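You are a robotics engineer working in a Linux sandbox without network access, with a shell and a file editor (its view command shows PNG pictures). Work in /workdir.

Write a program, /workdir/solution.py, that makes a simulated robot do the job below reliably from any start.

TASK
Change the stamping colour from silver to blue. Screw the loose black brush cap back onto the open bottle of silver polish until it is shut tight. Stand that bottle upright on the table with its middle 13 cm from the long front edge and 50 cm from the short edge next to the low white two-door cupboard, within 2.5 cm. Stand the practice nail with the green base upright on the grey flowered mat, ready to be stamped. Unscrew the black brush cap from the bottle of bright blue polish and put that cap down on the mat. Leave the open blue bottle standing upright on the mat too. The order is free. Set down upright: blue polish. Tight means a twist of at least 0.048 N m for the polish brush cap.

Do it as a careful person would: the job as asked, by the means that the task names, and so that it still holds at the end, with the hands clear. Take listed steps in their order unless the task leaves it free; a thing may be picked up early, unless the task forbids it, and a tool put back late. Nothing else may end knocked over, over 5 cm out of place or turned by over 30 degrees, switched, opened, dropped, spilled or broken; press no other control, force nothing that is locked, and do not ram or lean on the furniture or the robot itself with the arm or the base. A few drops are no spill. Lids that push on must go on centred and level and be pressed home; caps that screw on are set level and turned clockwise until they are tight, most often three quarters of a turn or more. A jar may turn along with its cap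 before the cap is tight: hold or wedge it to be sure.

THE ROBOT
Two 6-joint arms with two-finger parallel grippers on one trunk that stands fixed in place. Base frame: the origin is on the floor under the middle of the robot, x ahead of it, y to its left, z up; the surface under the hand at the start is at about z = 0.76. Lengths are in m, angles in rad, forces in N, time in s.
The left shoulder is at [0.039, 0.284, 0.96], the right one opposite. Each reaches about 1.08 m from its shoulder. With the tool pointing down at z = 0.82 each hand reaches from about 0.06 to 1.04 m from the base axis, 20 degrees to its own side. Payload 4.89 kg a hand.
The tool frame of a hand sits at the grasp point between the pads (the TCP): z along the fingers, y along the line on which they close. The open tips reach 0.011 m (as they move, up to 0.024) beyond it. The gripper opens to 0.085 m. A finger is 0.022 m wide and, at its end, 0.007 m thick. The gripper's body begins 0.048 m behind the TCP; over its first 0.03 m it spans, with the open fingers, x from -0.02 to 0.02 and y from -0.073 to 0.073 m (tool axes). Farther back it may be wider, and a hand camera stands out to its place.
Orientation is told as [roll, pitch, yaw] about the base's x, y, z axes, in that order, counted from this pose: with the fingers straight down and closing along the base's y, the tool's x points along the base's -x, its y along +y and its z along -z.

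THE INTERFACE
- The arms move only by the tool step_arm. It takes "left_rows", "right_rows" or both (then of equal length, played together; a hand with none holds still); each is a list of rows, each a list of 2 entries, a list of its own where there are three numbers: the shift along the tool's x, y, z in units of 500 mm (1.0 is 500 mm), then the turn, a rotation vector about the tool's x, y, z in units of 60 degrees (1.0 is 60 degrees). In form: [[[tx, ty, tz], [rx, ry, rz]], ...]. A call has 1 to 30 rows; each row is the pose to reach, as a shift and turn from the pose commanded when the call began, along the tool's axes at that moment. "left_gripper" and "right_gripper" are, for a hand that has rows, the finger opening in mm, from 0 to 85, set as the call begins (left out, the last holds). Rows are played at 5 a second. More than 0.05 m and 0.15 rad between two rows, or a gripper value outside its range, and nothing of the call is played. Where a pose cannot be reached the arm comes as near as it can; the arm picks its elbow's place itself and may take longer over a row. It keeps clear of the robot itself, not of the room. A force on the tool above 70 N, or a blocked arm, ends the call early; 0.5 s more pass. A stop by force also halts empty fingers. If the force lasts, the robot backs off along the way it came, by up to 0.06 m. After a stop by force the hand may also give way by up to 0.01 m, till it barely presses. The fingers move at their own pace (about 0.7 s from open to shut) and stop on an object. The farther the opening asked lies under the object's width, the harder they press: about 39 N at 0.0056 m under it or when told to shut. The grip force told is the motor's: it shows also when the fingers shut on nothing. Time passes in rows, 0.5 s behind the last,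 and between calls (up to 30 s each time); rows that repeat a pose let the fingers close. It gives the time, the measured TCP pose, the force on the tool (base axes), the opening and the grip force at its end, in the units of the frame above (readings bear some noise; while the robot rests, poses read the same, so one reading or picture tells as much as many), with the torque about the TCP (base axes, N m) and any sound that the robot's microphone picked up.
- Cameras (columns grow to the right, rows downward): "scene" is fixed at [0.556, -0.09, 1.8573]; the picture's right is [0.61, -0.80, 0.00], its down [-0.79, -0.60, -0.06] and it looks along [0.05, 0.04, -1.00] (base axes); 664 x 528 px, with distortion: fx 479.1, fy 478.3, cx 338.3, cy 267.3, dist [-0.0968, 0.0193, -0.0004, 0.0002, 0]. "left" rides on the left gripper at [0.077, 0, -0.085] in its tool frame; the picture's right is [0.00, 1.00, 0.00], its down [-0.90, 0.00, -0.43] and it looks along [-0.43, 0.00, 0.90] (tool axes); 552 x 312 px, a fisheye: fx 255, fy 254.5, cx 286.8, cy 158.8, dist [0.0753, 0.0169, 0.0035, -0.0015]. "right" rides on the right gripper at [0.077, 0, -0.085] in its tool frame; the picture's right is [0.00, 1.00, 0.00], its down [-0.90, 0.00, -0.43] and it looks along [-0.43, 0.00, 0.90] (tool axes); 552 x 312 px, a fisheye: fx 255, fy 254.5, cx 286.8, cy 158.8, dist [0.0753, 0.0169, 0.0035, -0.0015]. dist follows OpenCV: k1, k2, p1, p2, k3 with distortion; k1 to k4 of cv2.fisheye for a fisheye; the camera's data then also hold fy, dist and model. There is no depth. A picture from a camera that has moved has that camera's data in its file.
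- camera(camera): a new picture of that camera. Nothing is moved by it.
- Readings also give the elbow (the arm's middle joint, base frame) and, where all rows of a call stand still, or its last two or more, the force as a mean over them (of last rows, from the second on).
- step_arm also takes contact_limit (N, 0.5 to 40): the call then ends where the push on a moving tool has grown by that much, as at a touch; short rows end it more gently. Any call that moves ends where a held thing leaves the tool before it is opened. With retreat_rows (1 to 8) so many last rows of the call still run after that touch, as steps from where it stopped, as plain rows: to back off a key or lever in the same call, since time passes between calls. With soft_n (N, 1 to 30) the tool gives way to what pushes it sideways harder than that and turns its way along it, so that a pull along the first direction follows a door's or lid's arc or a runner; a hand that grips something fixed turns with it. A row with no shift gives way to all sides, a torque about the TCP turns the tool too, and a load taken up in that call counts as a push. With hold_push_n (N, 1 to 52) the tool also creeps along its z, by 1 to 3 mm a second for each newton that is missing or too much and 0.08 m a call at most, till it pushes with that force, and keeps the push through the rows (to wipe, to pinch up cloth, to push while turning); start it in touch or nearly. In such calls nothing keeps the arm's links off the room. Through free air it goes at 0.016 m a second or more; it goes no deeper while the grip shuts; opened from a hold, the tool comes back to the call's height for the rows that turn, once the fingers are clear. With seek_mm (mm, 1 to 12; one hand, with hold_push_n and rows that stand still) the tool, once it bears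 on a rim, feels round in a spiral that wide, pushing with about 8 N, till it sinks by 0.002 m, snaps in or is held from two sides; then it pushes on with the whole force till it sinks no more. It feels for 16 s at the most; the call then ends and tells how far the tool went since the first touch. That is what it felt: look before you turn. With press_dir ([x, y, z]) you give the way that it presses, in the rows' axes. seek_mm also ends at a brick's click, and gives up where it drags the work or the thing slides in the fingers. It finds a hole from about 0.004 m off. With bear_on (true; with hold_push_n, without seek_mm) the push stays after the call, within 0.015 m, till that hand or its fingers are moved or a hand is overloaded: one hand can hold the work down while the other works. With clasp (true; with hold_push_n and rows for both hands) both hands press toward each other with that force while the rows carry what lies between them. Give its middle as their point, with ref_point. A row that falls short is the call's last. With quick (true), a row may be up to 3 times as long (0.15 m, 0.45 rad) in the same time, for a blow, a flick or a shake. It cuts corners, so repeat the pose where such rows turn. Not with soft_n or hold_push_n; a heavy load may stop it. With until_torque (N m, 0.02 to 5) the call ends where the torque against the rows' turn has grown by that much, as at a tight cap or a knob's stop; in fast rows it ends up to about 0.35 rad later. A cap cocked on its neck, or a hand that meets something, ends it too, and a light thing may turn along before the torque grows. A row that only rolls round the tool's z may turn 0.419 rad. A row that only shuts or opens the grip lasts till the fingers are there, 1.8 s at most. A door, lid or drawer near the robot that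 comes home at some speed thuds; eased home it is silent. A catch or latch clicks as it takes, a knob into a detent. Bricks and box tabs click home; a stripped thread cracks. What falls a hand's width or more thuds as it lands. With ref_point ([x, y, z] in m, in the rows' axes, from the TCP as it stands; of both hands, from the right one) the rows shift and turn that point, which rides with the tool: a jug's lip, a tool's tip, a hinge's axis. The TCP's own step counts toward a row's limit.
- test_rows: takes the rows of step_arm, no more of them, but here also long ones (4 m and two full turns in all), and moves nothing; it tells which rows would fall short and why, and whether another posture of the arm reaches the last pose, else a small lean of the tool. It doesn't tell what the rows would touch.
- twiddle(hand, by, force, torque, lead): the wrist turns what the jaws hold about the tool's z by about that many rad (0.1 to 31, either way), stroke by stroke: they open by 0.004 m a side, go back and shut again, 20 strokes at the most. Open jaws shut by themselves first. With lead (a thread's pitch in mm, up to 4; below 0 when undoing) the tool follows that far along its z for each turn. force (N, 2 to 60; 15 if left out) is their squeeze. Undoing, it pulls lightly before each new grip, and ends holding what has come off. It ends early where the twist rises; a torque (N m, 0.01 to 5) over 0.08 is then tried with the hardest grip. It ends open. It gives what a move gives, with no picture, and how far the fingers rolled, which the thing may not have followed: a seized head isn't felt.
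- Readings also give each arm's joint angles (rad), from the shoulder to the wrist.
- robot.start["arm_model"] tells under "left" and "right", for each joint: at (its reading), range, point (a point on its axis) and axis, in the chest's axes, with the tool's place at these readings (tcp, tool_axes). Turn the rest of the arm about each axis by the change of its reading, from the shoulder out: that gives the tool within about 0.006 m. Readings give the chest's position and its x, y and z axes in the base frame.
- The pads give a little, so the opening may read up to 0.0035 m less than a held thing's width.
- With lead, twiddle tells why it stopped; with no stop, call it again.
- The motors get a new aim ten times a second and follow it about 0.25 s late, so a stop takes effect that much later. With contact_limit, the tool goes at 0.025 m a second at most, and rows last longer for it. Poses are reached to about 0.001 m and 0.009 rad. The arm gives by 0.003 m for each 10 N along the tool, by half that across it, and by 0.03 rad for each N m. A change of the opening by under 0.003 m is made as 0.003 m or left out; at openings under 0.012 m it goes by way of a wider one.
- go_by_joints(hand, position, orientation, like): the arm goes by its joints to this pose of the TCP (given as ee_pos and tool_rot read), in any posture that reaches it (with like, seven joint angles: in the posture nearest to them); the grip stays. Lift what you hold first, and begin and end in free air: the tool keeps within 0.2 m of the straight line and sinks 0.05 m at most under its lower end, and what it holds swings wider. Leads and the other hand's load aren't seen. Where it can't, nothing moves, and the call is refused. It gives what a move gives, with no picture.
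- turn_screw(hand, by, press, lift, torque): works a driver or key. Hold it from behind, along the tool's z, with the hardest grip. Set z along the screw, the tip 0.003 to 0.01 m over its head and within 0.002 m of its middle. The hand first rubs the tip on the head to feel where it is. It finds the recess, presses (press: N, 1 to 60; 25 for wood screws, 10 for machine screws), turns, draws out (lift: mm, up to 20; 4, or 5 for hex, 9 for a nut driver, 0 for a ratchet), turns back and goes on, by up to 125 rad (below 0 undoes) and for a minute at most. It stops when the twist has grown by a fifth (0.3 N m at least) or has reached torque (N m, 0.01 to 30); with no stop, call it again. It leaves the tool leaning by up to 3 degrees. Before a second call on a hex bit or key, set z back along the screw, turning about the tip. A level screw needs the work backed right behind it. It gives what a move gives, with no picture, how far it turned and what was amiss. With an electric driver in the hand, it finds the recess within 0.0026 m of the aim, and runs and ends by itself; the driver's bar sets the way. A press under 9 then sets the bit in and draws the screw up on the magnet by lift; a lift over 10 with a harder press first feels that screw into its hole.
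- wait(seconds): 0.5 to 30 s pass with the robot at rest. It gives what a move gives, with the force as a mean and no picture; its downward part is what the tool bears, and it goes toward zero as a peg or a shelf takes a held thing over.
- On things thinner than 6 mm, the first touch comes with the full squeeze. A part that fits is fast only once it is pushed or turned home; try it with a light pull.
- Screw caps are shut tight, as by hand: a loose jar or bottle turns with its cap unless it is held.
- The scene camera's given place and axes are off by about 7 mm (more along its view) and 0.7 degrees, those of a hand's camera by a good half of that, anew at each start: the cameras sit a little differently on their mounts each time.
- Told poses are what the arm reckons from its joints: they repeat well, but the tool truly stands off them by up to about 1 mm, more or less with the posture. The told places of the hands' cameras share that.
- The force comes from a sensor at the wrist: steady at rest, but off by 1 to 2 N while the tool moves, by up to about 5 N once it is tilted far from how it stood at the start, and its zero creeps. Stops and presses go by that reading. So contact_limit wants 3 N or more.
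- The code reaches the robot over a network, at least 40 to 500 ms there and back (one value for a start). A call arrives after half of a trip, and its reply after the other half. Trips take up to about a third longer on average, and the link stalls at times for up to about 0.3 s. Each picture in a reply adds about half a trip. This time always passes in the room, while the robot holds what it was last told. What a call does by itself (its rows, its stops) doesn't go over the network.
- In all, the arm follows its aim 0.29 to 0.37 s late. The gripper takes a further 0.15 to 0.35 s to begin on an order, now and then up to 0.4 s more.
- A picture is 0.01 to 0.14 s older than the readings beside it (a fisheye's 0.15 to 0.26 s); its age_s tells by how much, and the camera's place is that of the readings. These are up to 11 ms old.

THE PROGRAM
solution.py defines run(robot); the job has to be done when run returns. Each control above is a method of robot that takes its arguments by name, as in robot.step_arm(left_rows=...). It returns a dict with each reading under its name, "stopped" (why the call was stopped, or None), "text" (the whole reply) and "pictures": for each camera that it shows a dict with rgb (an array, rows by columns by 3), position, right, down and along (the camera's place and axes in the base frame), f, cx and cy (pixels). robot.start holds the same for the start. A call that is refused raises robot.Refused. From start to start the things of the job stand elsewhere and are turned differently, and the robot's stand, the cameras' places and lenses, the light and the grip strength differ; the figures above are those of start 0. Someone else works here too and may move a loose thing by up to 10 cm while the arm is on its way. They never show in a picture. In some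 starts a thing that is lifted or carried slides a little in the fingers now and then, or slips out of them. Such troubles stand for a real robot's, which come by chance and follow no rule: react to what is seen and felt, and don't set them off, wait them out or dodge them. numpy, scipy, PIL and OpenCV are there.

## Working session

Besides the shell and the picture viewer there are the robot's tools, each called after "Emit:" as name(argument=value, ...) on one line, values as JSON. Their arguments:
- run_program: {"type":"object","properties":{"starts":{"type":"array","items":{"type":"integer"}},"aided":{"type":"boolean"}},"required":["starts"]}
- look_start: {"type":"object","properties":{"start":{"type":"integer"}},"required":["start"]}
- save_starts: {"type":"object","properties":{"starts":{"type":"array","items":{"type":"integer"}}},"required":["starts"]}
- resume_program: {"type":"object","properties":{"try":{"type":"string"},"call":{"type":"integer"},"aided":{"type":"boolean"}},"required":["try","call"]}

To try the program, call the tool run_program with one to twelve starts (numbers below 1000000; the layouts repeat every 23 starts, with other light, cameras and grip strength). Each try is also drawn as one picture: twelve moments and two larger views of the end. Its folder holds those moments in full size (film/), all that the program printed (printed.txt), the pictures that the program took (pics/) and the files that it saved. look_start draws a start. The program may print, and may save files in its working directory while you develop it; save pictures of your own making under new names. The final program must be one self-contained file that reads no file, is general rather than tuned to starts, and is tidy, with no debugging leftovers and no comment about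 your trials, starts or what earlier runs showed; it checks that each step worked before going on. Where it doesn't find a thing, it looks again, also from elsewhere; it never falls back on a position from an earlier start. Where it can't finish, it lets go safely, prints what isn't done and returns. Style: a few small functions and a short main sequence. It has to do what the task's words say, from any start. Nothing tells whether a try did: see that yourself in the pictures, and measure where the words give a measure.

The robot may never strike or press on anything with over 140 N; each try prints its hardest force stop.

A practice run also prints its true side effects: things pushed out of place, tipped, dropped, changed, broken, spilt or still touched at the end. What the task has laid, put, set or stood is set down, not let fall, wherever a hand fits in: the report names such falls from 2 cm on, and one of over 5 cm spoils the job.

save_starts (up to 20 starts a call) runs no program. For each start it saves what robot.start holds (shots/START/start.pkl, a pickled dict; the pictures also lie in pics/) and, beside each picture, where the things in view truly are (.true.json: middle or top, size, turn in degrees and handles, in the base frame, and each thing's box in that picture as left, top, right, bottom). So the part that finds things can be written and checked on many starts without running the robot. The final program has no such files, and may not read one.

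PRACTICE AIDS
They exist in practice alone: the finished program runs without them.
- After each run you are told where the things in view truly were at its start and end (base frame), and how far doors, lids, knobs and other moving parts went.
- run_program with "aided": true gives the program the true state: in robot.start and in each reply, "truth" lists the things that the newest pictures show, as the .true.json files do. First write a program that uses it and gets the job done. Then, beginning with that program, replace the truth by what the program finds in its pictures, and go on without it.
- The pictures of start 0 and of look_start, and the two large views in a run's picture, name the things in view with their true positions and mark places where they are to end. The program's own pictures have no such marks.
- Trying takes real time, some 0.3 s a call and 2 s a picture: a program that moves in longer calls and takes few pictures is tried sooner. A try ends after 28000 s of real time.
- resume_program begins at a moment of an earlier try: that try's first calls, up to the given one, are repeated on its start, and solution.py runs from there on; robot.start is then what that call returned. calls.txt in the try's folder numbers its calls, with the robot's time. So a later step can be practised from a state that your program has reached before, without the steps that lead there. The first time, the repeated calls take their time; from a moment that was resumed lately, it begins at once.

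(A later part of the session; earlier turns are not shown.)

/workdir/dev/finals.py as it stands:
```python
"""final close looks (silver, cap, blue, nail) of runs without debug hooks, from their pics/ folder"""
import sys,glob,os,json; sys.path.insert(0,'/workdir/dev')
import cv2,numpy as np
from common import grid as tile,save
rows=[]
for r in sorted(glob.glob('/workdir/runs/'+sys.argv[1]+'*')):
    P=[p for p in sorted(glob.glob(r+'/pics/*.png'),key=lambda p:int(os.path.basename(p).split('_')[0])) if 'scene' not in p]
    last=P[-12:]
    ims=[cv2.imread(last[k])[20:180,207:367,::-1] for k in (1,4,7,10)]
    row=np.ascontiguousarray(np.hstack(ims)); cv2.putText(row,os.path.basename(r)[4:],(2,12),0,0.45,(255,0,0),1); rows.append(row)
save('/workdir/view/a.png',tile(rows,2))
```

View /workdir/view/a.png

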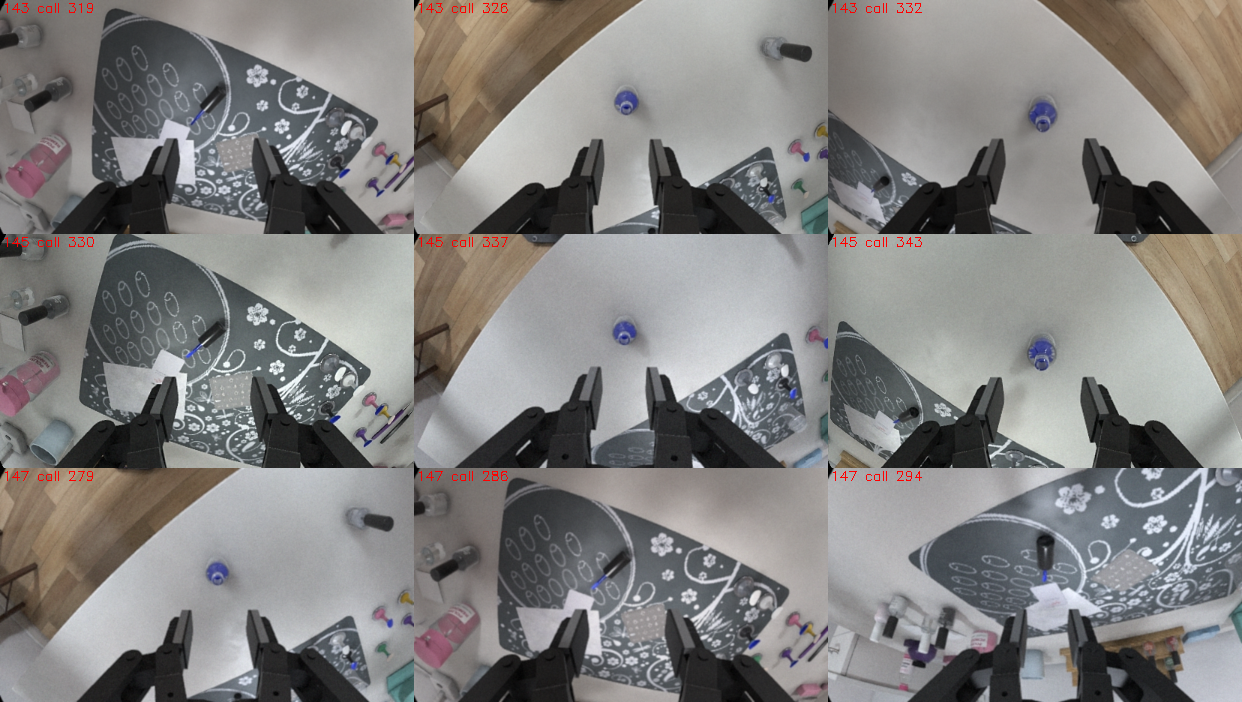

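Emit:
run_program(starts=[155,156,157,158,159,160,161,162,163,164,165])

```text
start 155: the program ran to its end; ended at 783 s after 359 calls; force stops 0; side effects: none; picture: runs/034_start155/film.png
truly, at the start (base frame, m): silver stamping polish middle [0.564, 0.055, 0.783], turned -171.0 degrees; table front strip top [0.655, -0.1, 0.76], turned -90.0 degrees; practice nail on the green stand middle [0.965, 0.158, 0.777], turned -90.0 degrees; flowered work mat middle [0.948, -0.1, 0.761], turned -90.0 degrees; blue stamping polish middle [0.7, -0.25, 0.783], turned -90.0 degrees; polish brush cap middle [0.7, -0.25, 0.798], turned -90.0 degrees; sticky roll middle [0.74, 0.349, 0.783], turned to -0.0 degrees (shut 0.0, open 360.0); polish brush cap middle [0.865, -0.415, 0.798], turned -101.0 degrees; lint roller middle [0.74, 0.4, 0.783], turned -90.0 degrees; polish brush cap middle [0.925, -0.36, 0.798], turned -87.0 degrees; practice nail on the pink stand middle [0.85, 0.155, 0.777], turned -86.0 degrees; white stamping polish middle [0.865, -0.415, 0.783], turned -101.0 degrees; polish brush cap middle [0.87, -0.48, 0.798], turned -59.0 degrees; practice nail on the yellow stand middle [0.855, 0.215, 0.777], turned -68.0 degrees; practice nail on the white stand middle [0.84, 0.07, 0.778], turned -95.0 degrees; practice nail on the grey stand middle [0.833, 0.015, 0.778], turned -78.0 degrees
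truly, at the end (base frame, m): silver stamping polish middle [0.657, 0.153, 0.783], turned 136.0 degrees; table front strip top [0.655, -0.1, 0.76], turned -90.0 degrees; practice nail on the green stand middle [0.854, -0.05, 0.778], turned -110.0 degrees; flowered work mat middle [0.948, -0.1, 0.761], turned -90.0 degrees; blue stamping polish middle [0.875, -0.245, 0.785], turned -64.0 degrees; lint roller middle [0.74, 0.4, 0.783], turned -90.0 degrees; sticky roll middle [0.74, 0.349, 0.783], turned to -0.0 degrees (shut 0.0, open 360.0); polish brush cap middle [0.657, 0.153, 0.798], turned -12.0 degrees; polish brush cap middle [0.865, -0.415, 0.798], turned -101.0 degrees; polish brush cap middle [0.87, -0.48, 0.798], turned -59.0 degrees; white stamping polish middle [0.865, -0.415, 0.783], turned -101.0 degrees
truly, parts that move: sticky roll turns from 0 (shut) to 360 (open) degrees: -0 at the start, -0 to -0 on the way, -0 at the end; jelly stamper head slides from 0 (shut) to 4 (open) mm: -0 at the start, -0 to -0 on the way, -0 at the end; dispenser lid turns from 0 (shut) to 125 (open) degrees: 0 at the start, 0 to 0 on the way, 0 at the end; dryer fan turns from 0 (shut) to 360 (open) degrees: 0 at the start, 0 to 0 on the way, 0 at the end
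Done.

start 156: the program ran to its end; ended at 708 s after 362 calls; force stops 0; side effects: none; picture: runs/034_start156/film.png
truly, at the start (base frame, m): silver stamping polish middle [0.461, 0.004, 0.783], turned -79.0 degrees; table front strip top [0.555, -0.05, 0.76], turned -90.0 degrees; practice nail on the green stand middle [0.865, 0.208, 0.777], turned -90.0 degrees; flowered work mat middle [0.848, -0.05, 0.761], turned -90.0 degrees; blue stamping polish middle [0.6, -0.2, 0.783], turned -90.0 degrees; polish brush cap middle [0.6, -0.2, 0.798], turned -90.0 degrees; polish brush cap middle [0.765, -0.365, 0.798], turned -101.0 degrees; polish brush cap middle [0.825, -0.31, 0.798], turned -87.0 degrees; sticky roll middle [0.64, 0.399, 0.783], turned to -0.0 degrees (shut 0.0, open 360.0); white stamping polish middle [0.765, -0.365, 0.783], turned -101.0 degrees; polish brush cap middle [0.77, -0.43, 0.798], turned -59.0 degrees; black stamping polish middle [0.825, -0.31, 0.783], turned -87.0 degrees; polish brush cap middle [0.835, -0.37, 0.798], turned -73.0 degrees; lint roller middle [0.64, 0.45, 0.783], turned -90.0 degrees; practice nail on the yellow stand middle [0.755, 0.265, 0.777], turned -68.0 degrees; dotting tool middle [0.762, 0.33, 0.764], turned -4.0 degrees
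truly, at the end (base frame, m): silver stamping polish middle [0.557, 0.204, 0.783], turned -136.0 degrees; table front strip top [0.555, -0.05, 0.76], turned -90.0 degrees; practice nail on the green stand middle [0.755, -0.003, 0.778], turned -103.0 degrees; flowered work mat middle [0.848, -0.05, 0.761], turned -90.0 degrees; blue stamping polish middle [0.771, -0.198, 0.785], turned -87.0 degrees; sticky roll middle [0.64, 0.399, 0.783], turned to -0.0 degrees (shut 0.0, open 360.0); lint roller middle [0.64, 0.45, 0.783], turned -90.0 degrees; polish brush cap middle [0.557, 0.204, 0.798], turned -8.0 degrees; polish brush cap middle [0.77, -0.43, 0.798], turned -59.0 degrees; polish brush cap middle [0.765, -0.365, 0.798], turned -101.0 degrees; gel polish bottle middle [0.77, -0.43, 0.783], turned -59.0 degrees; white stamping polish middle [0.765, -0.365, 0.783], turned -101.0 degrees; clean-up brush middle [0.764, 0.373, 0.764], turned 3.0 degrees; dotting tool middle [0.762, 0.33, 0.764], turned -4.0 degrees; practice nail on the yellow stand middle [0.755, 0.265, 0.777], turned -68.0 degrees; polish brush cap middle [0.835, -0.37, 0.798], turned -73.0 degrees
truly, parts that move: sticky roll turns from 0 (shut) to 360 (open) degrees: -0 at the start, -0 to -0 on the way, -0 at the end; jelly stamper head slides from 0 (shut) to 4 (open) mm: -0 at the start, -0 to -0 on the way, -0 at the end; dispenser lid turns from 0 (shut) to 125 (open) degrees: 0 at the start, 0 to 0 on the way, 0 at the end; dryer fan turns from 0 (shut) to 360 (open) degrees: 0 at the start, 0 to 0 on the way, 0 at the end
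Done.

start 157: the program ran to its end; ended at 785 s after 360 calls; force stops 0; side effects: none; picture: runs/034_start157/film.png
truly, at the start (base frame, m): silver stamping polish middle [0.782, -0.199, 0.783], turned -119.0 degrees; table front strip top [0.655, -0.05, 0.76], turned -90.0 degrees; practice nail on the green stand middle [0.949, 0.192, 0.777], turned -44.0 degrees; flowered work mat middle [0.948, -0.05, 0.761], turned -90.0 degrees; blue stamping polish middle [0.7, -0.2, 0.783], turned -90.0 degrees; polish brush cap middle [0.7, -0.2, 0.798], turned -90.0 degrees; practice nail on the white stand middle [0.84, 0.12, 0.778], turned -95.0 degrees; practice nail on the grey stand middle [0.833, 0.065, 0.778], turned -78.0 degrees; practice nail on the pink stand middle [0.85, 0.205, 0.777], turned -86.0 degrees; sticky roll middle [0.74, 0.399, 0.783], turned to -0.0 degrees (shut 0.0, open 360.0); practice nail on the yellow stand middle [0.855, 0.265, 0.777], turned -68.0 degrees; polish brush cap middle [0.865, -0.365, 0.798], turned -101.0 degrees; practice nail on the black stand middle [0.9, 0.125, 0.778], turned -104.0 degrees; polish brush cap middle [0.87, -0.43, 0.798], turned -59.0 degrees; white stamping polish middle [0.865, -0.365, 0.783], turned -101.0 degrees; gel polish bottle middle [0.87, -0.43, 0.783], turned -59.0 degrees
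truly, at the end (base frame, m): silver stamping polish middle [0.658, 0.201, 0.783], turned -138.0 degrees; table front strip top [0.655, -0.05, 0.76], turned -90.0 degrees; practice nail on the green stand middle [0.854, -0.004, 0.778], turned -13.0 degrees; flowered work mat middle [0.948, -0.05, 0.761], turned -90.0 degrees; blue stamping polish middle [0.87, -0.194, 0.785], turned -82.0 degrees; polish brush cap middle [0.658, 0.201, 0.798], turned -9.0 degrees; sticky roll middle [0.74, 0.399, 0.783], turned to -0.0 degrees (shut 0.0, open 360.0); lint roller middle [0.74, 0.451, 0.783], turned -90.0 degrees; polish brush cap middle [0.865, -0.365, 0.798], turned -101.0 degrees; polish brush cap middle [0.87, -0.43, 0.798], turned -59.0 degrees; white stamping polish middle [0.865, -0.365, 0.783], turned -101.0 degrees
truly, parts that move: sticky roll turns from 0 (shut) to 360 (open) degrees: -0 at the start, -0 to -0 on the way, -0 at the end; jelly stamper head slides from 0 (shut) to 4 (open) mm: -0 at the start, -0 to -0 on the way, -0 at the end; dispenser lid turns from 0 (shut) to 125 (open) degrees: 0 at the start, 0 to 0 on the way, 0 at the end; dryer fan turns from 0 (shut) to 360 (open) degrees: 0 at the start, 0 to 0 on the way, 0 at the end
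Done.

start 158: the program ran to its end; ended at 793 s after 373 calls; force stops 0; side effects: none; picture: runs/034_start158/film.png
truly, at the start (base frame, m): silver stamping polish middle [0.548, 0.112, 0.783], turned 133.0 degrees; table front strip top [0.605, -0.1, 0.76], turned -90.0 degrees; practice nail on the green stand middle [0.901, 0.149, 0.777], turned 29.0 degrees; flowered work mat middle [0.898, -0.1, 0.761], turned -90.0 degrees; blue stamping polish middle [0.65, -0.25, 0.783], turned -90.0 degrees; polish brush cap middle [0.65, -0.25, 0.798], turned -90.0 degrees; sticky roll middle [0.69, 0.349, 0.783], turned to -0.0 degrees (shut 0.0, open 360.0); lint roller middle [0.69, 0.4, 0.783], turned -90.0 degrees; practice nail on the yellow stand middle [0.805, 0.215, 0.777], turned -68.0 degrees; polish brush cap middle [0.815, -0.415, 0.798], turned -101.0 degrees; practice nail on the pink stand middle [0.8, 0.155, 0.777], turned -86.0 degrees; dotting tool middle [0.812, 0.28, 0.764], turned -4.0 degrees; clean-up brush middle [0.814, 0.323, 0.764], turned 3.0 degrees; polish brush cap middle [0.875, -0.36, 0.798], turned -87.0 degrees; white stamping polish middle [0.815, -0.415, 0.783], turned -101.0 degrees; practice nail on the white stand middle [0.79, 0.07, 0.778], turned -95.0 degrees
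truly, at the end (base frame, m): silver stamping polish middle [0.611, 0.151, 0.783], turned 161.0 degrees; table front strip top [0.605, -0.1, 0.76], turned -90.0 degrees; practice nail on the green stand middle [0.807, -0.052, 0.778], turned 85.0 degrees; flowered work mat middle [0.899, -0.101, 0.761], turned -90.0 degrees; blue stamping polish middle [0.817, -0.242, 0.785], turned -83.0 degrees; lint roller middle [0.69, 0.4, 0.783], turned -90.0 degrees; sticky roll middle [0.69, 0.349, 0.783], turned to -0.0 degrees (shut 0.0, open 360.0); polish brush cap middle [0.611, 0.151, 0.798], turned -10.0 degrees; polish brush cap middle [0.815, -0.415, 0.798], turned -101.0 degrees; polish brush cap middle [0.82, -0.48, 0.798], turned -59.0 degrees; white stamping polish middle [0.815, -0.415, 0.783], turned -101.0 degrees; gel polish bottle middle [0.82, -0.48, 0.783], turned -59.0 degrees; clean-up brush middle [0.814, 0.323, 0.764], turned 3.0 degrees; polish brush cap middle [0.875, -0.36, 0.798], turned -87.0 degrees; dotting tool middle [0.812, 0.28, 0.764], turned -4.0 degrees; polish brush cap middle [0.885, -0.42, 0.798], turned -73.0 degrees
truly, parts that move: sticky roll turns from 0 (shut) to 360 (open) degrees: -0 at the start, -0 to -0 on the way, -0 at the end; jelly stamper head slides from 0 (shut) to 4 (open) mm: -0 at the start, -0 to -0 on the way, -0 at the end; dispenser lid turns from 0 (shut) to 125 (open) degrees: 0 at the start, 0 to 0 on the way, 0 at the end; dryer fan turns from 0 (shut) to 360 (open) degrees: 0 at the start, 0 to 0 on the way, 0 at the end
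Done.

start 159: the program ran to its end; ended at 1048 s after 447 calls; force stops 0; side effects: none; picture: runs/034_start159/film.png
truly, at the start (base frame, m): silver stamping polish middle [0.496, 0.077, 0.783], turned -146.0 degrees; table front strip top [0.605, -0.1, 0.76], turned -90.0 degrees; practice nail on the green stand middle [0.924, 0.177, 0.777], turned 103.0 degrees; flowered work mat middle [0.898, -0.1, 0.761], turned -90.0 degrees; blue stamping polish middle [0.65, -0.25, 0.783], turned -90.0 degrees; polish brush cap middle [0.65, -0.25, 0.798], turned -90.0 degrees; polish brush cap middle [0.815, -0.415, 0.798], turned -101.0 degrees; polish brush cap middle [0.82, -0.48, 0.798], turned -59.0 degrees; polish brush cap middle [0.875, -0.36, 0.798], turned -87.0 degrees; sticky roll middle [0.69, 0.349, 0.783], turned to -0.0 degrees (shut 0.0, open 360.0); white stamping polish middle [0.815, -0.415, 0.783], turned -101.0 degrees; polish brush cap middle [0.885, -0.42, 0.798], turned -73.0 degrees; gel polish bottle middle [0.82, -0.48, 0.783], turned -59.0 degrees; lint roller middle [0.69, 0.4, 0.783], turned -90.0 degrees; black stamping polish middle [0.875, -0.36, 0.783], turned -87.0 degrees; top coat bottle middle [0.885, -0.42, 0.783], turned -73.0 degrees
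truly, at the end (base frame, m): silver stamping polish middle [0.61, 0.152, 0.783], turned 175.0 degrees; table front strip top [0.605, -0.1, 0.76], turned -90.0 degrees; practice nail on the green stand middle [0.804, -0.051, 0.778], turned 60.0 degrees; flowered work mat middle [0.898, -0.1, 0.761], turned -90.0 degrees; blue stamping polish middle [0.826, -0.246, 0.785], turned -67.0 degrees; lint roller middle [0.69, 0.4, 0.783], turned -90.0 degrees; sticky roll middle [0.69, 0.349, 0.783], turned to -0.0 degrees (shut 0.0, open 360.0); polish brush cap middle [0.61, 0.152, 0.798], turned -10.0 degrees; polish brush cap middle [0.815, -0.415, 0.798], turned -101.0 degrees; polish brush cap middle [0.82, -0.48, 0.798], turned -59.0 degrees; white stamping polish middle [0.815, -0.415, 0.783], turned -101.0 degrees; gel polish bottle middle [0.82, -0.48, 0.783], turned -59.0 degrees; clean-up brush middle [0.814, 0.323, 0.764], turned 3.0 degrees; polish brush cap middle [0.875, -0.36, 0.798], turned -87.0 degrees; dotting tool middle [0.812, 0.28, 0.764], turned -4.0 degrees; polish brush cap middle [0.885, -0.42, 0.798], turned -73.0 degrees
truly, parts that move: sticky roll turns from 0 (shut) to 360 (open) degrees: -0 at the start, -0 to -0 on the way, -0 at the end; jelly stamper head slides from 0 (shut) to 4 (open) mm: -0 at the start, -0 to -0 on the way, -0 at the end; dispenser lid turns from 0 (shut) to 125 (open) degrees: 0 at the start, 0 to 0 on the way, 0 at the end; dryer fan turns from 0 (shut) to 360 (open) degrees: 0 at the start, 0 to 0 on the way, 0 at the end
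shut_silver: the silver bottle has slipped from the fingers
open_blue: the loose cap has slipped from the fingers
place_nail: the green nail has slipped from the fingers
Done.

start 160: the program ran to its end; ended at 804 s after 361 calls; force stops 0; side effects: none; picture: runs/034_start160/film.png
truly, at the start (base frame, m): silver stamping polish middle [0.599, 0.064, 0.783], turned -154.0 degrees; table front strip top [0.555, -0.05, 0.76], turned -90.0 degrees; practice nail on the green stand middle [0.868, 0.192, 0.777], turned -41.0 degrees; flowered work mat middle [0.848, -0.05, 0.761], turned -90.0 degrees; blue stamping polish middle [0.6, -0.2, 0.783], turned -90.0 degrees; polish brush cap middle [0.6, -0.2, 0.798], turned -90.0 degrees; practice nail on the pink stand middle [0.75, 0.205, 0.777], turned -86.0 degrees; practice nail on the white stand middle [0.74, 0.12, 0.778], turned -95.0 degrees; practice nail on the yellow stand middle [0.755, 0.265, 0.777], turned -68.0 degrees; polish brush cap middle [0.765, -0.365, 0.798], turned -101.0 degrees; practice nail on the grey stand middle [0.733, 0.065, 0.778], turned -78.0 degrees; sticky roll middle [0.64, 0.399, 0.783], turned to -0.0 degrees (shut 0.0, open 360.0); practice nail on the black stand middle [0.8, 0.125, 0.778], turned -104.0 degrees; polish brush cap middle [0.825, -0.31, 0.798], turned -87.0 degrees; white stamping polish middle [0.765, -0.365, 0.783], turned -101.0 degrees; dotting tool middle [0.762, 0.33, 0.764], turned -4.0 degrees
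truly, at the end (base frame, m): silver stamping polish middle [0.555, 0.202, 0.783], turned -124.0 degrees; table front strip top [0.555, -0.05, 0.76], turned -90.0 degrees; practice nail on the green stand middle [0.756, -0.015, 0.778], turned -27.0 degrees; flowered work mat middle [0.848, -0.049, 0.761], turned -90.0 degrees; blue stamping polish middle [0.781, -0.198, 0.785], turned -72.0 degrees; sticky roll middle [0.64, 0.399, 0.783], turned to -0.0 degrees (shut 0.0, open 360.0); lint roller middle [0.64, 0.45, 0.783], turned -90.0 degrees; polish brush cap middle [0.555, 0.202, 0.798], turned -7.0 degrees; polish brush cap middle [0.765, -0.365, 0.798], turned -101.0 degrees; polish brush cap middle [0.77, -0.43, 0.798], turned -59.0 degrees; white stamping polish middle [0.765, -0.365, 0.783], turned -101.0 degrees; gel polish bottle middle [0.77, -0.43, 0.783], turned -59.0 degrees; clean-up brush middle [0.764, 0.373, 0.764], turned 3.0 degrees; dotting tool middle [0.762, 0.33, 0.764], turned -4.0 degrees; practice nail on the yellow stand middle [0.755, 0.265, 0.777], turned -68.0 degrees; polish brush cap middle [0.835, -0.37, 0.798], turned -73.0 degrees
truly, parts that move: sticky roll turns from 0 (shut) to 360 (open) degrees: -0 at the start, -0 to -0 on the way, -0 at the end; jelly stamper head slides from 0 (shut) to 4 (open) mm: -0 at the start, -0 to -0 on the way, -0 at the end; dispenser lid turns from 0 (shut) to 125 (open) degrees: 0 at the start, 0 to 0 on the way, 0 at the end; dryer fan turns from 0 (shut) to 360 (open) degrees: 0 at the start, 0 to 0 on the way, 0 at the end
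Done.

start 161: the program ran to its end; ended at 802 s after 367 calls; force stops 0; side effects: none; picture: runs/034_start161/film.png
truly, at the start (base frame, m): silver stamping polish middle [0.531, -0.203, 0.783], turned -151.0 degrees; table front strip top [0.605, -0.05, 0.76], turned -90.0 degrees; practice nail on the green stand middle [0.915, 0.208, 0.777], turned -90.0 degrees; flowered work mat middle [0.898, -0.05, 0.761], turned -90.0 degrees; blue stamping polish middle [0.65, -0.2, 0.783], turned -90.0 degrees; sticky roll middle [0.69, 0.399, 0.783], turned to -0.0 degrees (shut 0.0, open 360.0); polish brush cap middle [0.65, -0.2, 0.798], turned -90.0 degrees; practice nail on the yellow stand middle [0.805, 0.265, 0.777], turned -68.0 degrees; practice nail on the pink stand middle [0.8, 0.205, 0.777], turned -86.0 degrees; lint roller middle [0.69, 0.45, 0.783], turned -90.0 degrees; practice nail on the white stand middle [0.79, 0.12, 0.778], turned -95.0 degrees; dotting tool middle [0.812, 0.33, 0.764], turned -4.0 degrees; clean-up brush middle [0.814, 0.373, 0.764], turned 3.0 degrees; practice nail on the grey stand middle [0.783, 0.065, 0.778], turned -78.0 degrees; practice nail on the purple stand middle [0.872, 0.268, 0.777], turned -98.0 degrees; practice nail on the black stand middle [0.85, 0.125, 0.778], turned -104.0 degrees
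truly, at the end (base frame, m): silver stamping polish middle [0.608, 0.201, 0.783], turned 179.0 degrees; table front strip top [0.605, -0.05, 0.76], turned -90.0 degrees; practice nail on the green stand middle [0.808, 0.001, 0.778], turned -116.0 degrees; flowered work mat middle [0.898, -0.05, 0.761], turned -90.0 degrees; blue stamping polish middle [0.827, -0.19, 0.785], turned -71.0 degrees; sticky roll middle [0.69, 0.399, 0.783], turned to -0.0 degrees (shut 0.0, open 360.0); lint roller middle [0.69, 0.45, 0.783], turned -90.0 degrees; polish brush cap middle [0.608, 0.201, 0.798], turned -8.0 degrees; polish brush cap middle [0.815, -0.365, 0.798], turned -101.0 degrees; polish brush cap middle [0.82, -0.43, 0.798], turned -59.0 degrees; white stamping polish middle [0.815, -0.365, 0.783], turned -101.0 degrees; gel polish bottle middle [0.82, -0.43, 0.783], turned -59.0 degrees; clean-up brush middle [0.814, 0.373, 0.764], turned 3.0 degrees; practice nail on the yellow stand middle [0.805, 0.265, 0.777], turned -68.0 degrees; dotting tool middle [0.812, 0.33, 0.764], turned -4.0 degrees; practice nail on the pink stand middle [0.8, 0.205, 0.777], turned -86.0 degrees
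truly, parts that move: sticky roll turns from 0 (shut) to 360 (open) degrees: -0 at the start, -0 to -0 on the way, -0 at the end; jelly stamper head slides from 0 (shut) to 4 (open) mm: -0 at the start, -0 to -0 on the way, -0 at the end; dispenser lid turns from 0 (shut) to 125 (open) degrees: 0 at the start, 0 to 0 on the way, 0 at the end; dryer fan turns from 0 (shut) to 360 (open) degrees: 0 at the start, 0 to 0 on the way, 0 at the end
Done.

start 162: the program ran to its end; ended at 773 s after 369 calls; force stops 0; side effects: none; picture: runs/034_start162/film.png
truly, at the start (base frame, m): silver stamping polish middle [0.725, -0.004, 0.783], turned -108.0 degrees; table front strip top [0.655, -0.1, 0.76], turned -90.0 degrees; practice nail on the green stand middle [0.977, 0.16, 0.777], turned 42.0 degrees; flowered work mat middle [0.948, -0.1, 0.761], turned -90.0 degrees; blue stamping polish middle [0.7, -0.25, 0.783], turned -90.0 degrees; polish brush cap middle [0.7, -0.25, 0.798], turned -90.0 degrees; polish brush cap middle [0.865, -0.415, 0.798], turned -101.0 degrees; white stamping polish middle [0.865, -0.415, 0.783], turned -101.0 degrees; polish brush cap middle [0.87, -0.48, 0.798], turned -59.0 degrees; polish brush cap middle [0.925, -0.36, 0.798], turned -87.0 degrees; sticky roll middle [0.74, 0.349, 0.783], turned to -0.0 degrees (shut 0.0, open 360.0); polish brush cap middle [0.935, -0.42, 0.798], turned -73.0 degrees; gel polish bottle middle [0.87, -0.48, 0.783], turned -59.0 degrees; black stamping polish middle [0.925, -0.36, 0.783], turned -87.0 degrees; lint roller middle [0.74, 0.4, 0.783], turned -90.0 degrees; top coat bottle middle [0.935, -0.42, 0.783], turned -73.0 degrees
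truly, at the end (base frame, m): silver stamping polish middle [0.656, 0.153, 0.783], turned -141.0 degrees; table front strip top [0.655, -0.1, 0.76], turned -90.0 degrees; practice nail on the green stand middle [0.856, -0.051, 0.778], turned 88.0 degrees; flowered work mat middle [0.948, -0.1, 0.761], turned -90.0 degrees; blue stamping polish middle [0.875, -0.242, 0.785], turned -65.0 degrees; lint roller middle [0.74, 0.4, 0.783], turned -90.0 degrees; sticky roll middle [0.74, 0.349, 0.783], turned to -0.0 degrees (shut 0.0, open 360.0); polish brush cap middle [0.656, 0.153, 0.798], turned -9.0 degrees; polish brush cap middle [0.865, -0.415, 0.798], turned -101.0 degrees; polish brush cap middle [0.87, -0.48, 0.798], turned -59.0 degrees; white stamping polish middle [0.865, -0.415, 0.783], turned -101.0 degrees
truly, parts that move: sticky roll turns from 0 (shut) to 360 (open) degrees: -0 at the start, -0 to -0 on the way, -0 at the end; jelly stamper head slides from 0 (shut) to 4 (open) mm: -0 at the start, -0 to -0 on the way, -0 at the end; dispenser lid turns from 0 (shut) to 125 (open) degrees: 0 at the start, 0 to 0 on the way, 0 at the end; dryer fan turns from 0 (shut) to 360 (open) degrees: 0 at the start, 0 to 0 on the way, 0 at the end
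Done.

start 163: the program ran to its end; ended at 753 s after 360 calls; force stops 0; side effects: none; picture: runs/034_start163/film.png
truly, at the start (base frame, m): silver stamping polish middle [0.671, 0.042, 0.783], turned -18.0 degrees; table front strip top [0.655, -0.1, 0.76], turned -90.0 degrees; practice nail on the green stand middle [0.965, 0.158, 0.777], turned -90.0 degrees; flowered work mat middle [0.948, -0.1, 0.761], turned -90.0 degrees; blue stamping polish middle [0.7, -0.25, 0.783], turned -90.0 degrees; polish brush cap middle [0.7, -0.25, 0.798], turned -90.0 degrees; sticky roll middle [0.74, 0.349, 0.783], turned to -0.0 degrees (shut 0.0, open 360.0); polish brush cap middle [0.865, -0.415, 0.798], turned -101.0 degrees; practice nail on the white stand middle [0.84, 0.07, 0.778], turned -95.0 degrees; practice nail on the pink stand middle [0.85, 0.155, 0.777], turned -86.0 degrees; practice nail on the grey stand middle [0.833, 0.015, 0.778], turned -78.0 degrees; practice nail on the yellow stand middle [0.855, 0.215, 0.777], turned -68.0 degrees; polish brush cap middle [0.87, -0.48, 0.798], turned -59.0 degrees; lint roller middle [0.74, 0.4, 0.783], turned -90.0 degrees; white stamping polish middle [0.865, -0.415, 0.783], turned -101.0 degrees; polish brush cap middle [0.925, -0.36, 0.798], turned -87.0 degrees
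truly, at the end (base frame, m): silver stamping polish middle [0.66, 0.151, 0.783], turned 6.0 degrees; table front strip top [0.655, -0.1, 0.76], turned -90.0 degrees; practice nail on the green stand middle [0.855, -0.05, 0.778], turned -102.0 degrees; flowered work mat middle [0.948, -0.1, 0.761], turned -90.0 degrees; blue stamping polish middle [0.875, -0.246, 0.785], turned -54.0 degrees; lint roller middle [0.74, 0.4, 0.783], turned -90.0 degrees; sticky roll middle [0.74, 0.349, 0.783], turned to -0.0 degrees (shut 0.0, open 360.0); polish brush cap middle [0.66, 0.151, 0.798], turned -9.0 degrees; polish brush cap middle [0.865, -0.415, 0.798], turned -101.0 degrees; polish brush cap middle [0.87, -0.48, 0.798], turned -59.0 degrees; white stamping polish middle [0.865, -0.415, 0.783], turned -101.0 degrees
truly, parts that move: sticky roll turns from 0 (shut) to 360 (open) degrees: -0 at the start, -0 to -0 on the way, -0 at the end; jelly stamper head slides from 0 (shut) to 4 (open) mm: -0 at the start, -0 to -0 on the way, -0 at the end; dispenser lid turns from 0 (shut) to 125 (open) degrees: 0 at the start, 0 to 0 on the way, 0 at the end; dryer fan turns from 0 (shut) to 360 (open) degrees: 0 at the start, 0 to 0 on the way, 0 at the end
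Done.

start 164: the program ran to its end; ended at 771 s after 383 calls; force stops 0; side effects: none; picture: runs/034_start164/film.png
truly, at the start (base frame, m): silver stamping polish middle [0.572, 0.232, 0.783], turned -7.0 degrees; table front strip top [0.605, 0.0, 0.76], turned -90.0 degrees; practice nail on the green stand middle [0.913, 0.247, 0.777], turned 20.0 degrees; flowered work mat middle [0.898, 0.0, 0.761], turned -90.0 degrees; blue stamping polish middle [0.65, -0.15, 0.783], turned -90.0 degrees; polish brush cap middle [0.65, -0.15, 0.798], turned -90.0 degrees; sticky roll middle [0.69, 0.449, 0.783], turned to -0.0 degrees (shut 0.0, open 360.0); lint roller middle [0.69, 0.5, 0.783], turned -90.0 degrees; practice nail on the yellow stand middle [0.805, 0.315, 0.777], turned -68.0 degrees; dotting tool middle [0.812, 0.38, 0.764], turned -4.0 degrees; practice nail on the pink stand middle [0.8, 0.255, 0.777], turned -86.0 degrees; clean-up brush middle [0.815, 0.423, 0.764], turned 3.0 degrees; practice nail on the purple stand middle [0.872, 0.318, 0.777], turned -98.0 degrees; practice nail on the white stand middle [0.79, 0.17, 0.778], turned -95.0 degrees; polish brush cap middle [0.815, -0.315, 0.798], turned -101.0 degrees; practice nail on the black stand middle [0.85, 0.175, 0.778], turned -104.0 degrees
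truly, at the end (base frame, m): silver stamping polish middle [0.609, 0.254, 0.783], turned 28.0 degrees; table front strip top [0.605, 0.0, 0.76], turned -90.0 degrees; practice nail on the green stand middle [0.93, 0.099, 0.778], turned 74.0 degrees; flowered work mat middle [0.898, 0.0, 0.761], turned -90.0 degrees; blue stamping polish middle [0.823, -0.137, 0.785], turned -85.0 degrees; polish brush cap middle [0.609, 0.254, 0.798], turned 11.0 degrees; sticky roll middle [0.69, 0.449, 0.783], turned to -0.0 degrees (shut 0.0, open 360.0); lint roller middle [0.69, 0.5, 0.783], turned -90.0 degrees; polish brush cap middle [0.82, -0.38, 0.798], turned -59.0 degrees; polish brush cap middle [0.815, -0.315, 0.798], turned -101.0 degrees; gel polish bottle middle [0.82, -0.38, 0.783], turned -59.0 degrees; practice nail on the yellow stand middle [0.805, 0.315, 0.777], turned -68.0 degrees; white stamping polish middle [0.815, -0.315, 0.783], turned -101.0 degrees; clean-up brush middle [0.815, 0.423, 0.764], turned 3.0 degrees; dotting tool middle [0.812, 0.38, 0.764], turned -4.0 degrees; practice nail on the pink stand middle [0.8, 0.255, 0.777], turned -86.0 degrees
truly, parts that move: sticky roll turns from 0 (shut) to 360 (open) degrees: -0 at the start, -0 to -0 on the way, -0 at the end; jelly stamper head slides from 0 (shut) to 4 (open) mm: -0 at the start, -0 to -0 on the way, -0 at the end; dispenser lid turns from 0 (shut) to 125 (open) degrees: 0 at the start, 0 to 0 on the way, 0 at the end; dryer fan turns from 0 (shut) to 360 (open) degrees: 0 at the start, 0 to 0 on the way, 0 at the end
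place_blue: the blue bottle has slipped from the fingers
Done.

start 165: the program ran to its end; ended at 756 s after 385 calls; force stops 0; side effects: none; picture: runs/034_start165/film.png
truly, at the start (base frame, m): silver stamping polish middle [0.461, 0.043, 0.783], turned 171.0 degrees; table front strip top [0.555, -0.1, 0.76], turned -90.0 degrees; practice nail on the green stand middle [0.87, 0.148, 0.777], turned 130.0 degrees; flowered work mat middle [0.848, -0.1, 0.761], turned -90.0 degrees; blue stamping polish middle [0.6, -0.25, 0.783], turned -90.0 degrees; polish brush cap middle [0.6, -0.25, 0.798], turned -90.0 degrees; practice nail on the pink stand middle [0.75, 0.155, 0.777], turned -86.0 degrees; practice nail on the white stand middle [0.74, 0.07, 0.778], turned -95.0 degrees; sticky roll middle [0.64, 0.349, 0.783], turned to -0.0 degrees (shut 0.0, open 360.0); practice nail on the yellow stand middle [0.755, 0.215, 0.777], turned -68.0 degrees; practice nail on the grey stand middle [0.733, 0.015, 0.778], turned -78.0 degrees; polish brush cap middle [0.765, -0.415, 0.798], turned -101.0 degrees; practice nail on the black stand middle [0.8, 0.075, 0.778], turned -104.0 degrees; polish brush cap middle [0.825, -0.36, 0.798], turned -87.0 degrees; dotting tool middle [0.762, 0.28, 0.764], turned -4.0 degrees; lint roller middle [0.64, 0.4, 0.783], turned -90.0 degrees
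truly, at the end (base frame, m): silver stamping polish middle [0.558, 0.152, 0.783], turned 122.0 degrees; table front strip top [0.555, -0.1, 0.76], turned -90.0 degrees; practice nail on the green stand middle [0.891, -0.013, 0.778], turned 175.0 degrees; flowered work mat middle [0.848, -0.1, 0.761], turned -90.0 degrees; blue stamping polish middle [0.777, -0.243, 0.785], turned -70.0 degrees; lint roller middle [0.64, 0.4, 0.783], turned -90.0 degrees; sticky roll middle [0.64, 0.349, 0.783], turned to -0.0 degrees (shut 0.0, open 360.0); polish brush cap middle [0.558, 0.152, 0.798], turned -8.0 degrees; polish brush cap middle [0.765, -0.415, 0.798], turned -101.0 degrees; polish brush cap middle [0.77, -0.48, 0.798], turned -59.0 degrees; white stamping polish middle [0.765, -0.415, 0.783], turned -101.0 degrees; gel polish bottle middle [0.77, -0.48, 0.783], turned -59.0 degrees; clean-up brush middle [0.764, 0.323, 0.764], turned 3.0 degrees; polish brush cap middle [0.825, -0.36, 0.798], turned -87.0 degrees; polish brush cap middle [0.835, -0.42, 0.798], turned -73.0 degrees; dotting tool middle [0.762, 0.28, 0.764], turned -4.0 degrees
truly, parts that move: sticky roll turns from 0 (shut) to 360 (open) degrees: -0 at the start, -0 to -0 on the way, -0 at the end; jelly stamper head slides from 0 (shut) to 4 (open) mm: -0 at the start, -0 to -0 on the way, -0 at the end; dispenser lid turns from 0 (shut) to 125 (open) degrees: 0 at the start, 0 to 0 on the way, 0 at the end; dryer fan turns from 0 (shut) to 360 (open) degrees: 0 at the start, 0 to 0 on the way, 0 at the end; dryer power key slides from 0 (shut) to 2 (open) mm: -0 at the start, -0 to -0 on the way, -0 at the end
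place_nail: the fingers did not get hold of it
Done.
```

```bash
cd /workdir; python dev/finals.py 034; cmp solution.py runs/034_start165/solution.py && cmp solution.py runs/033_start143/solution.py && cmp solution.py dev/main.py && echo "final file = file that ran"; echo "tries with slips: $(grep -l slipped runs/03[34]*/printed.txt | wc -l)"; grep -h -E "slipped|hold of" runs/03[34]*/printed.txt | sort | uniq -c; grep -c . /dev/null; grep -L Done. runs/03[34]*/printed.txt
```

```text
final file = file that ran
tries with slips: 7
      4 open_blue: the loose cap has slipped from the fingers
      1 place_blue: the blue bottle has slipped from the fingers
      3 place_nail: the fingers did not get hold of it
      2 place_nail: the green nail has slipped from the fingers
      2 place_silver: the silver bottle has slipped from the fingers
      1 shut_silver: the silver bottle has slipped from the fingers
0
```

View /workdir/view/a.png

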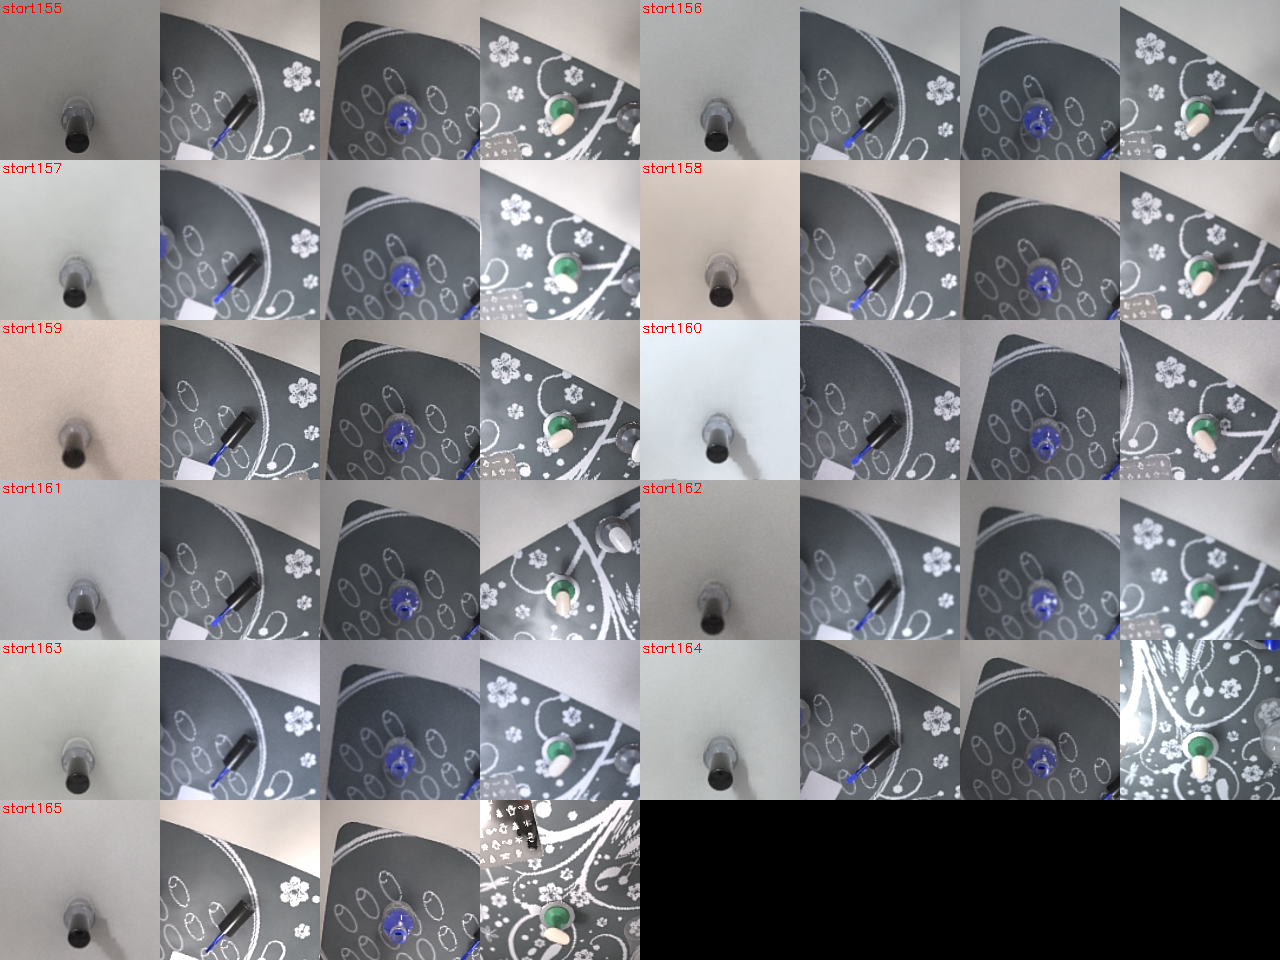

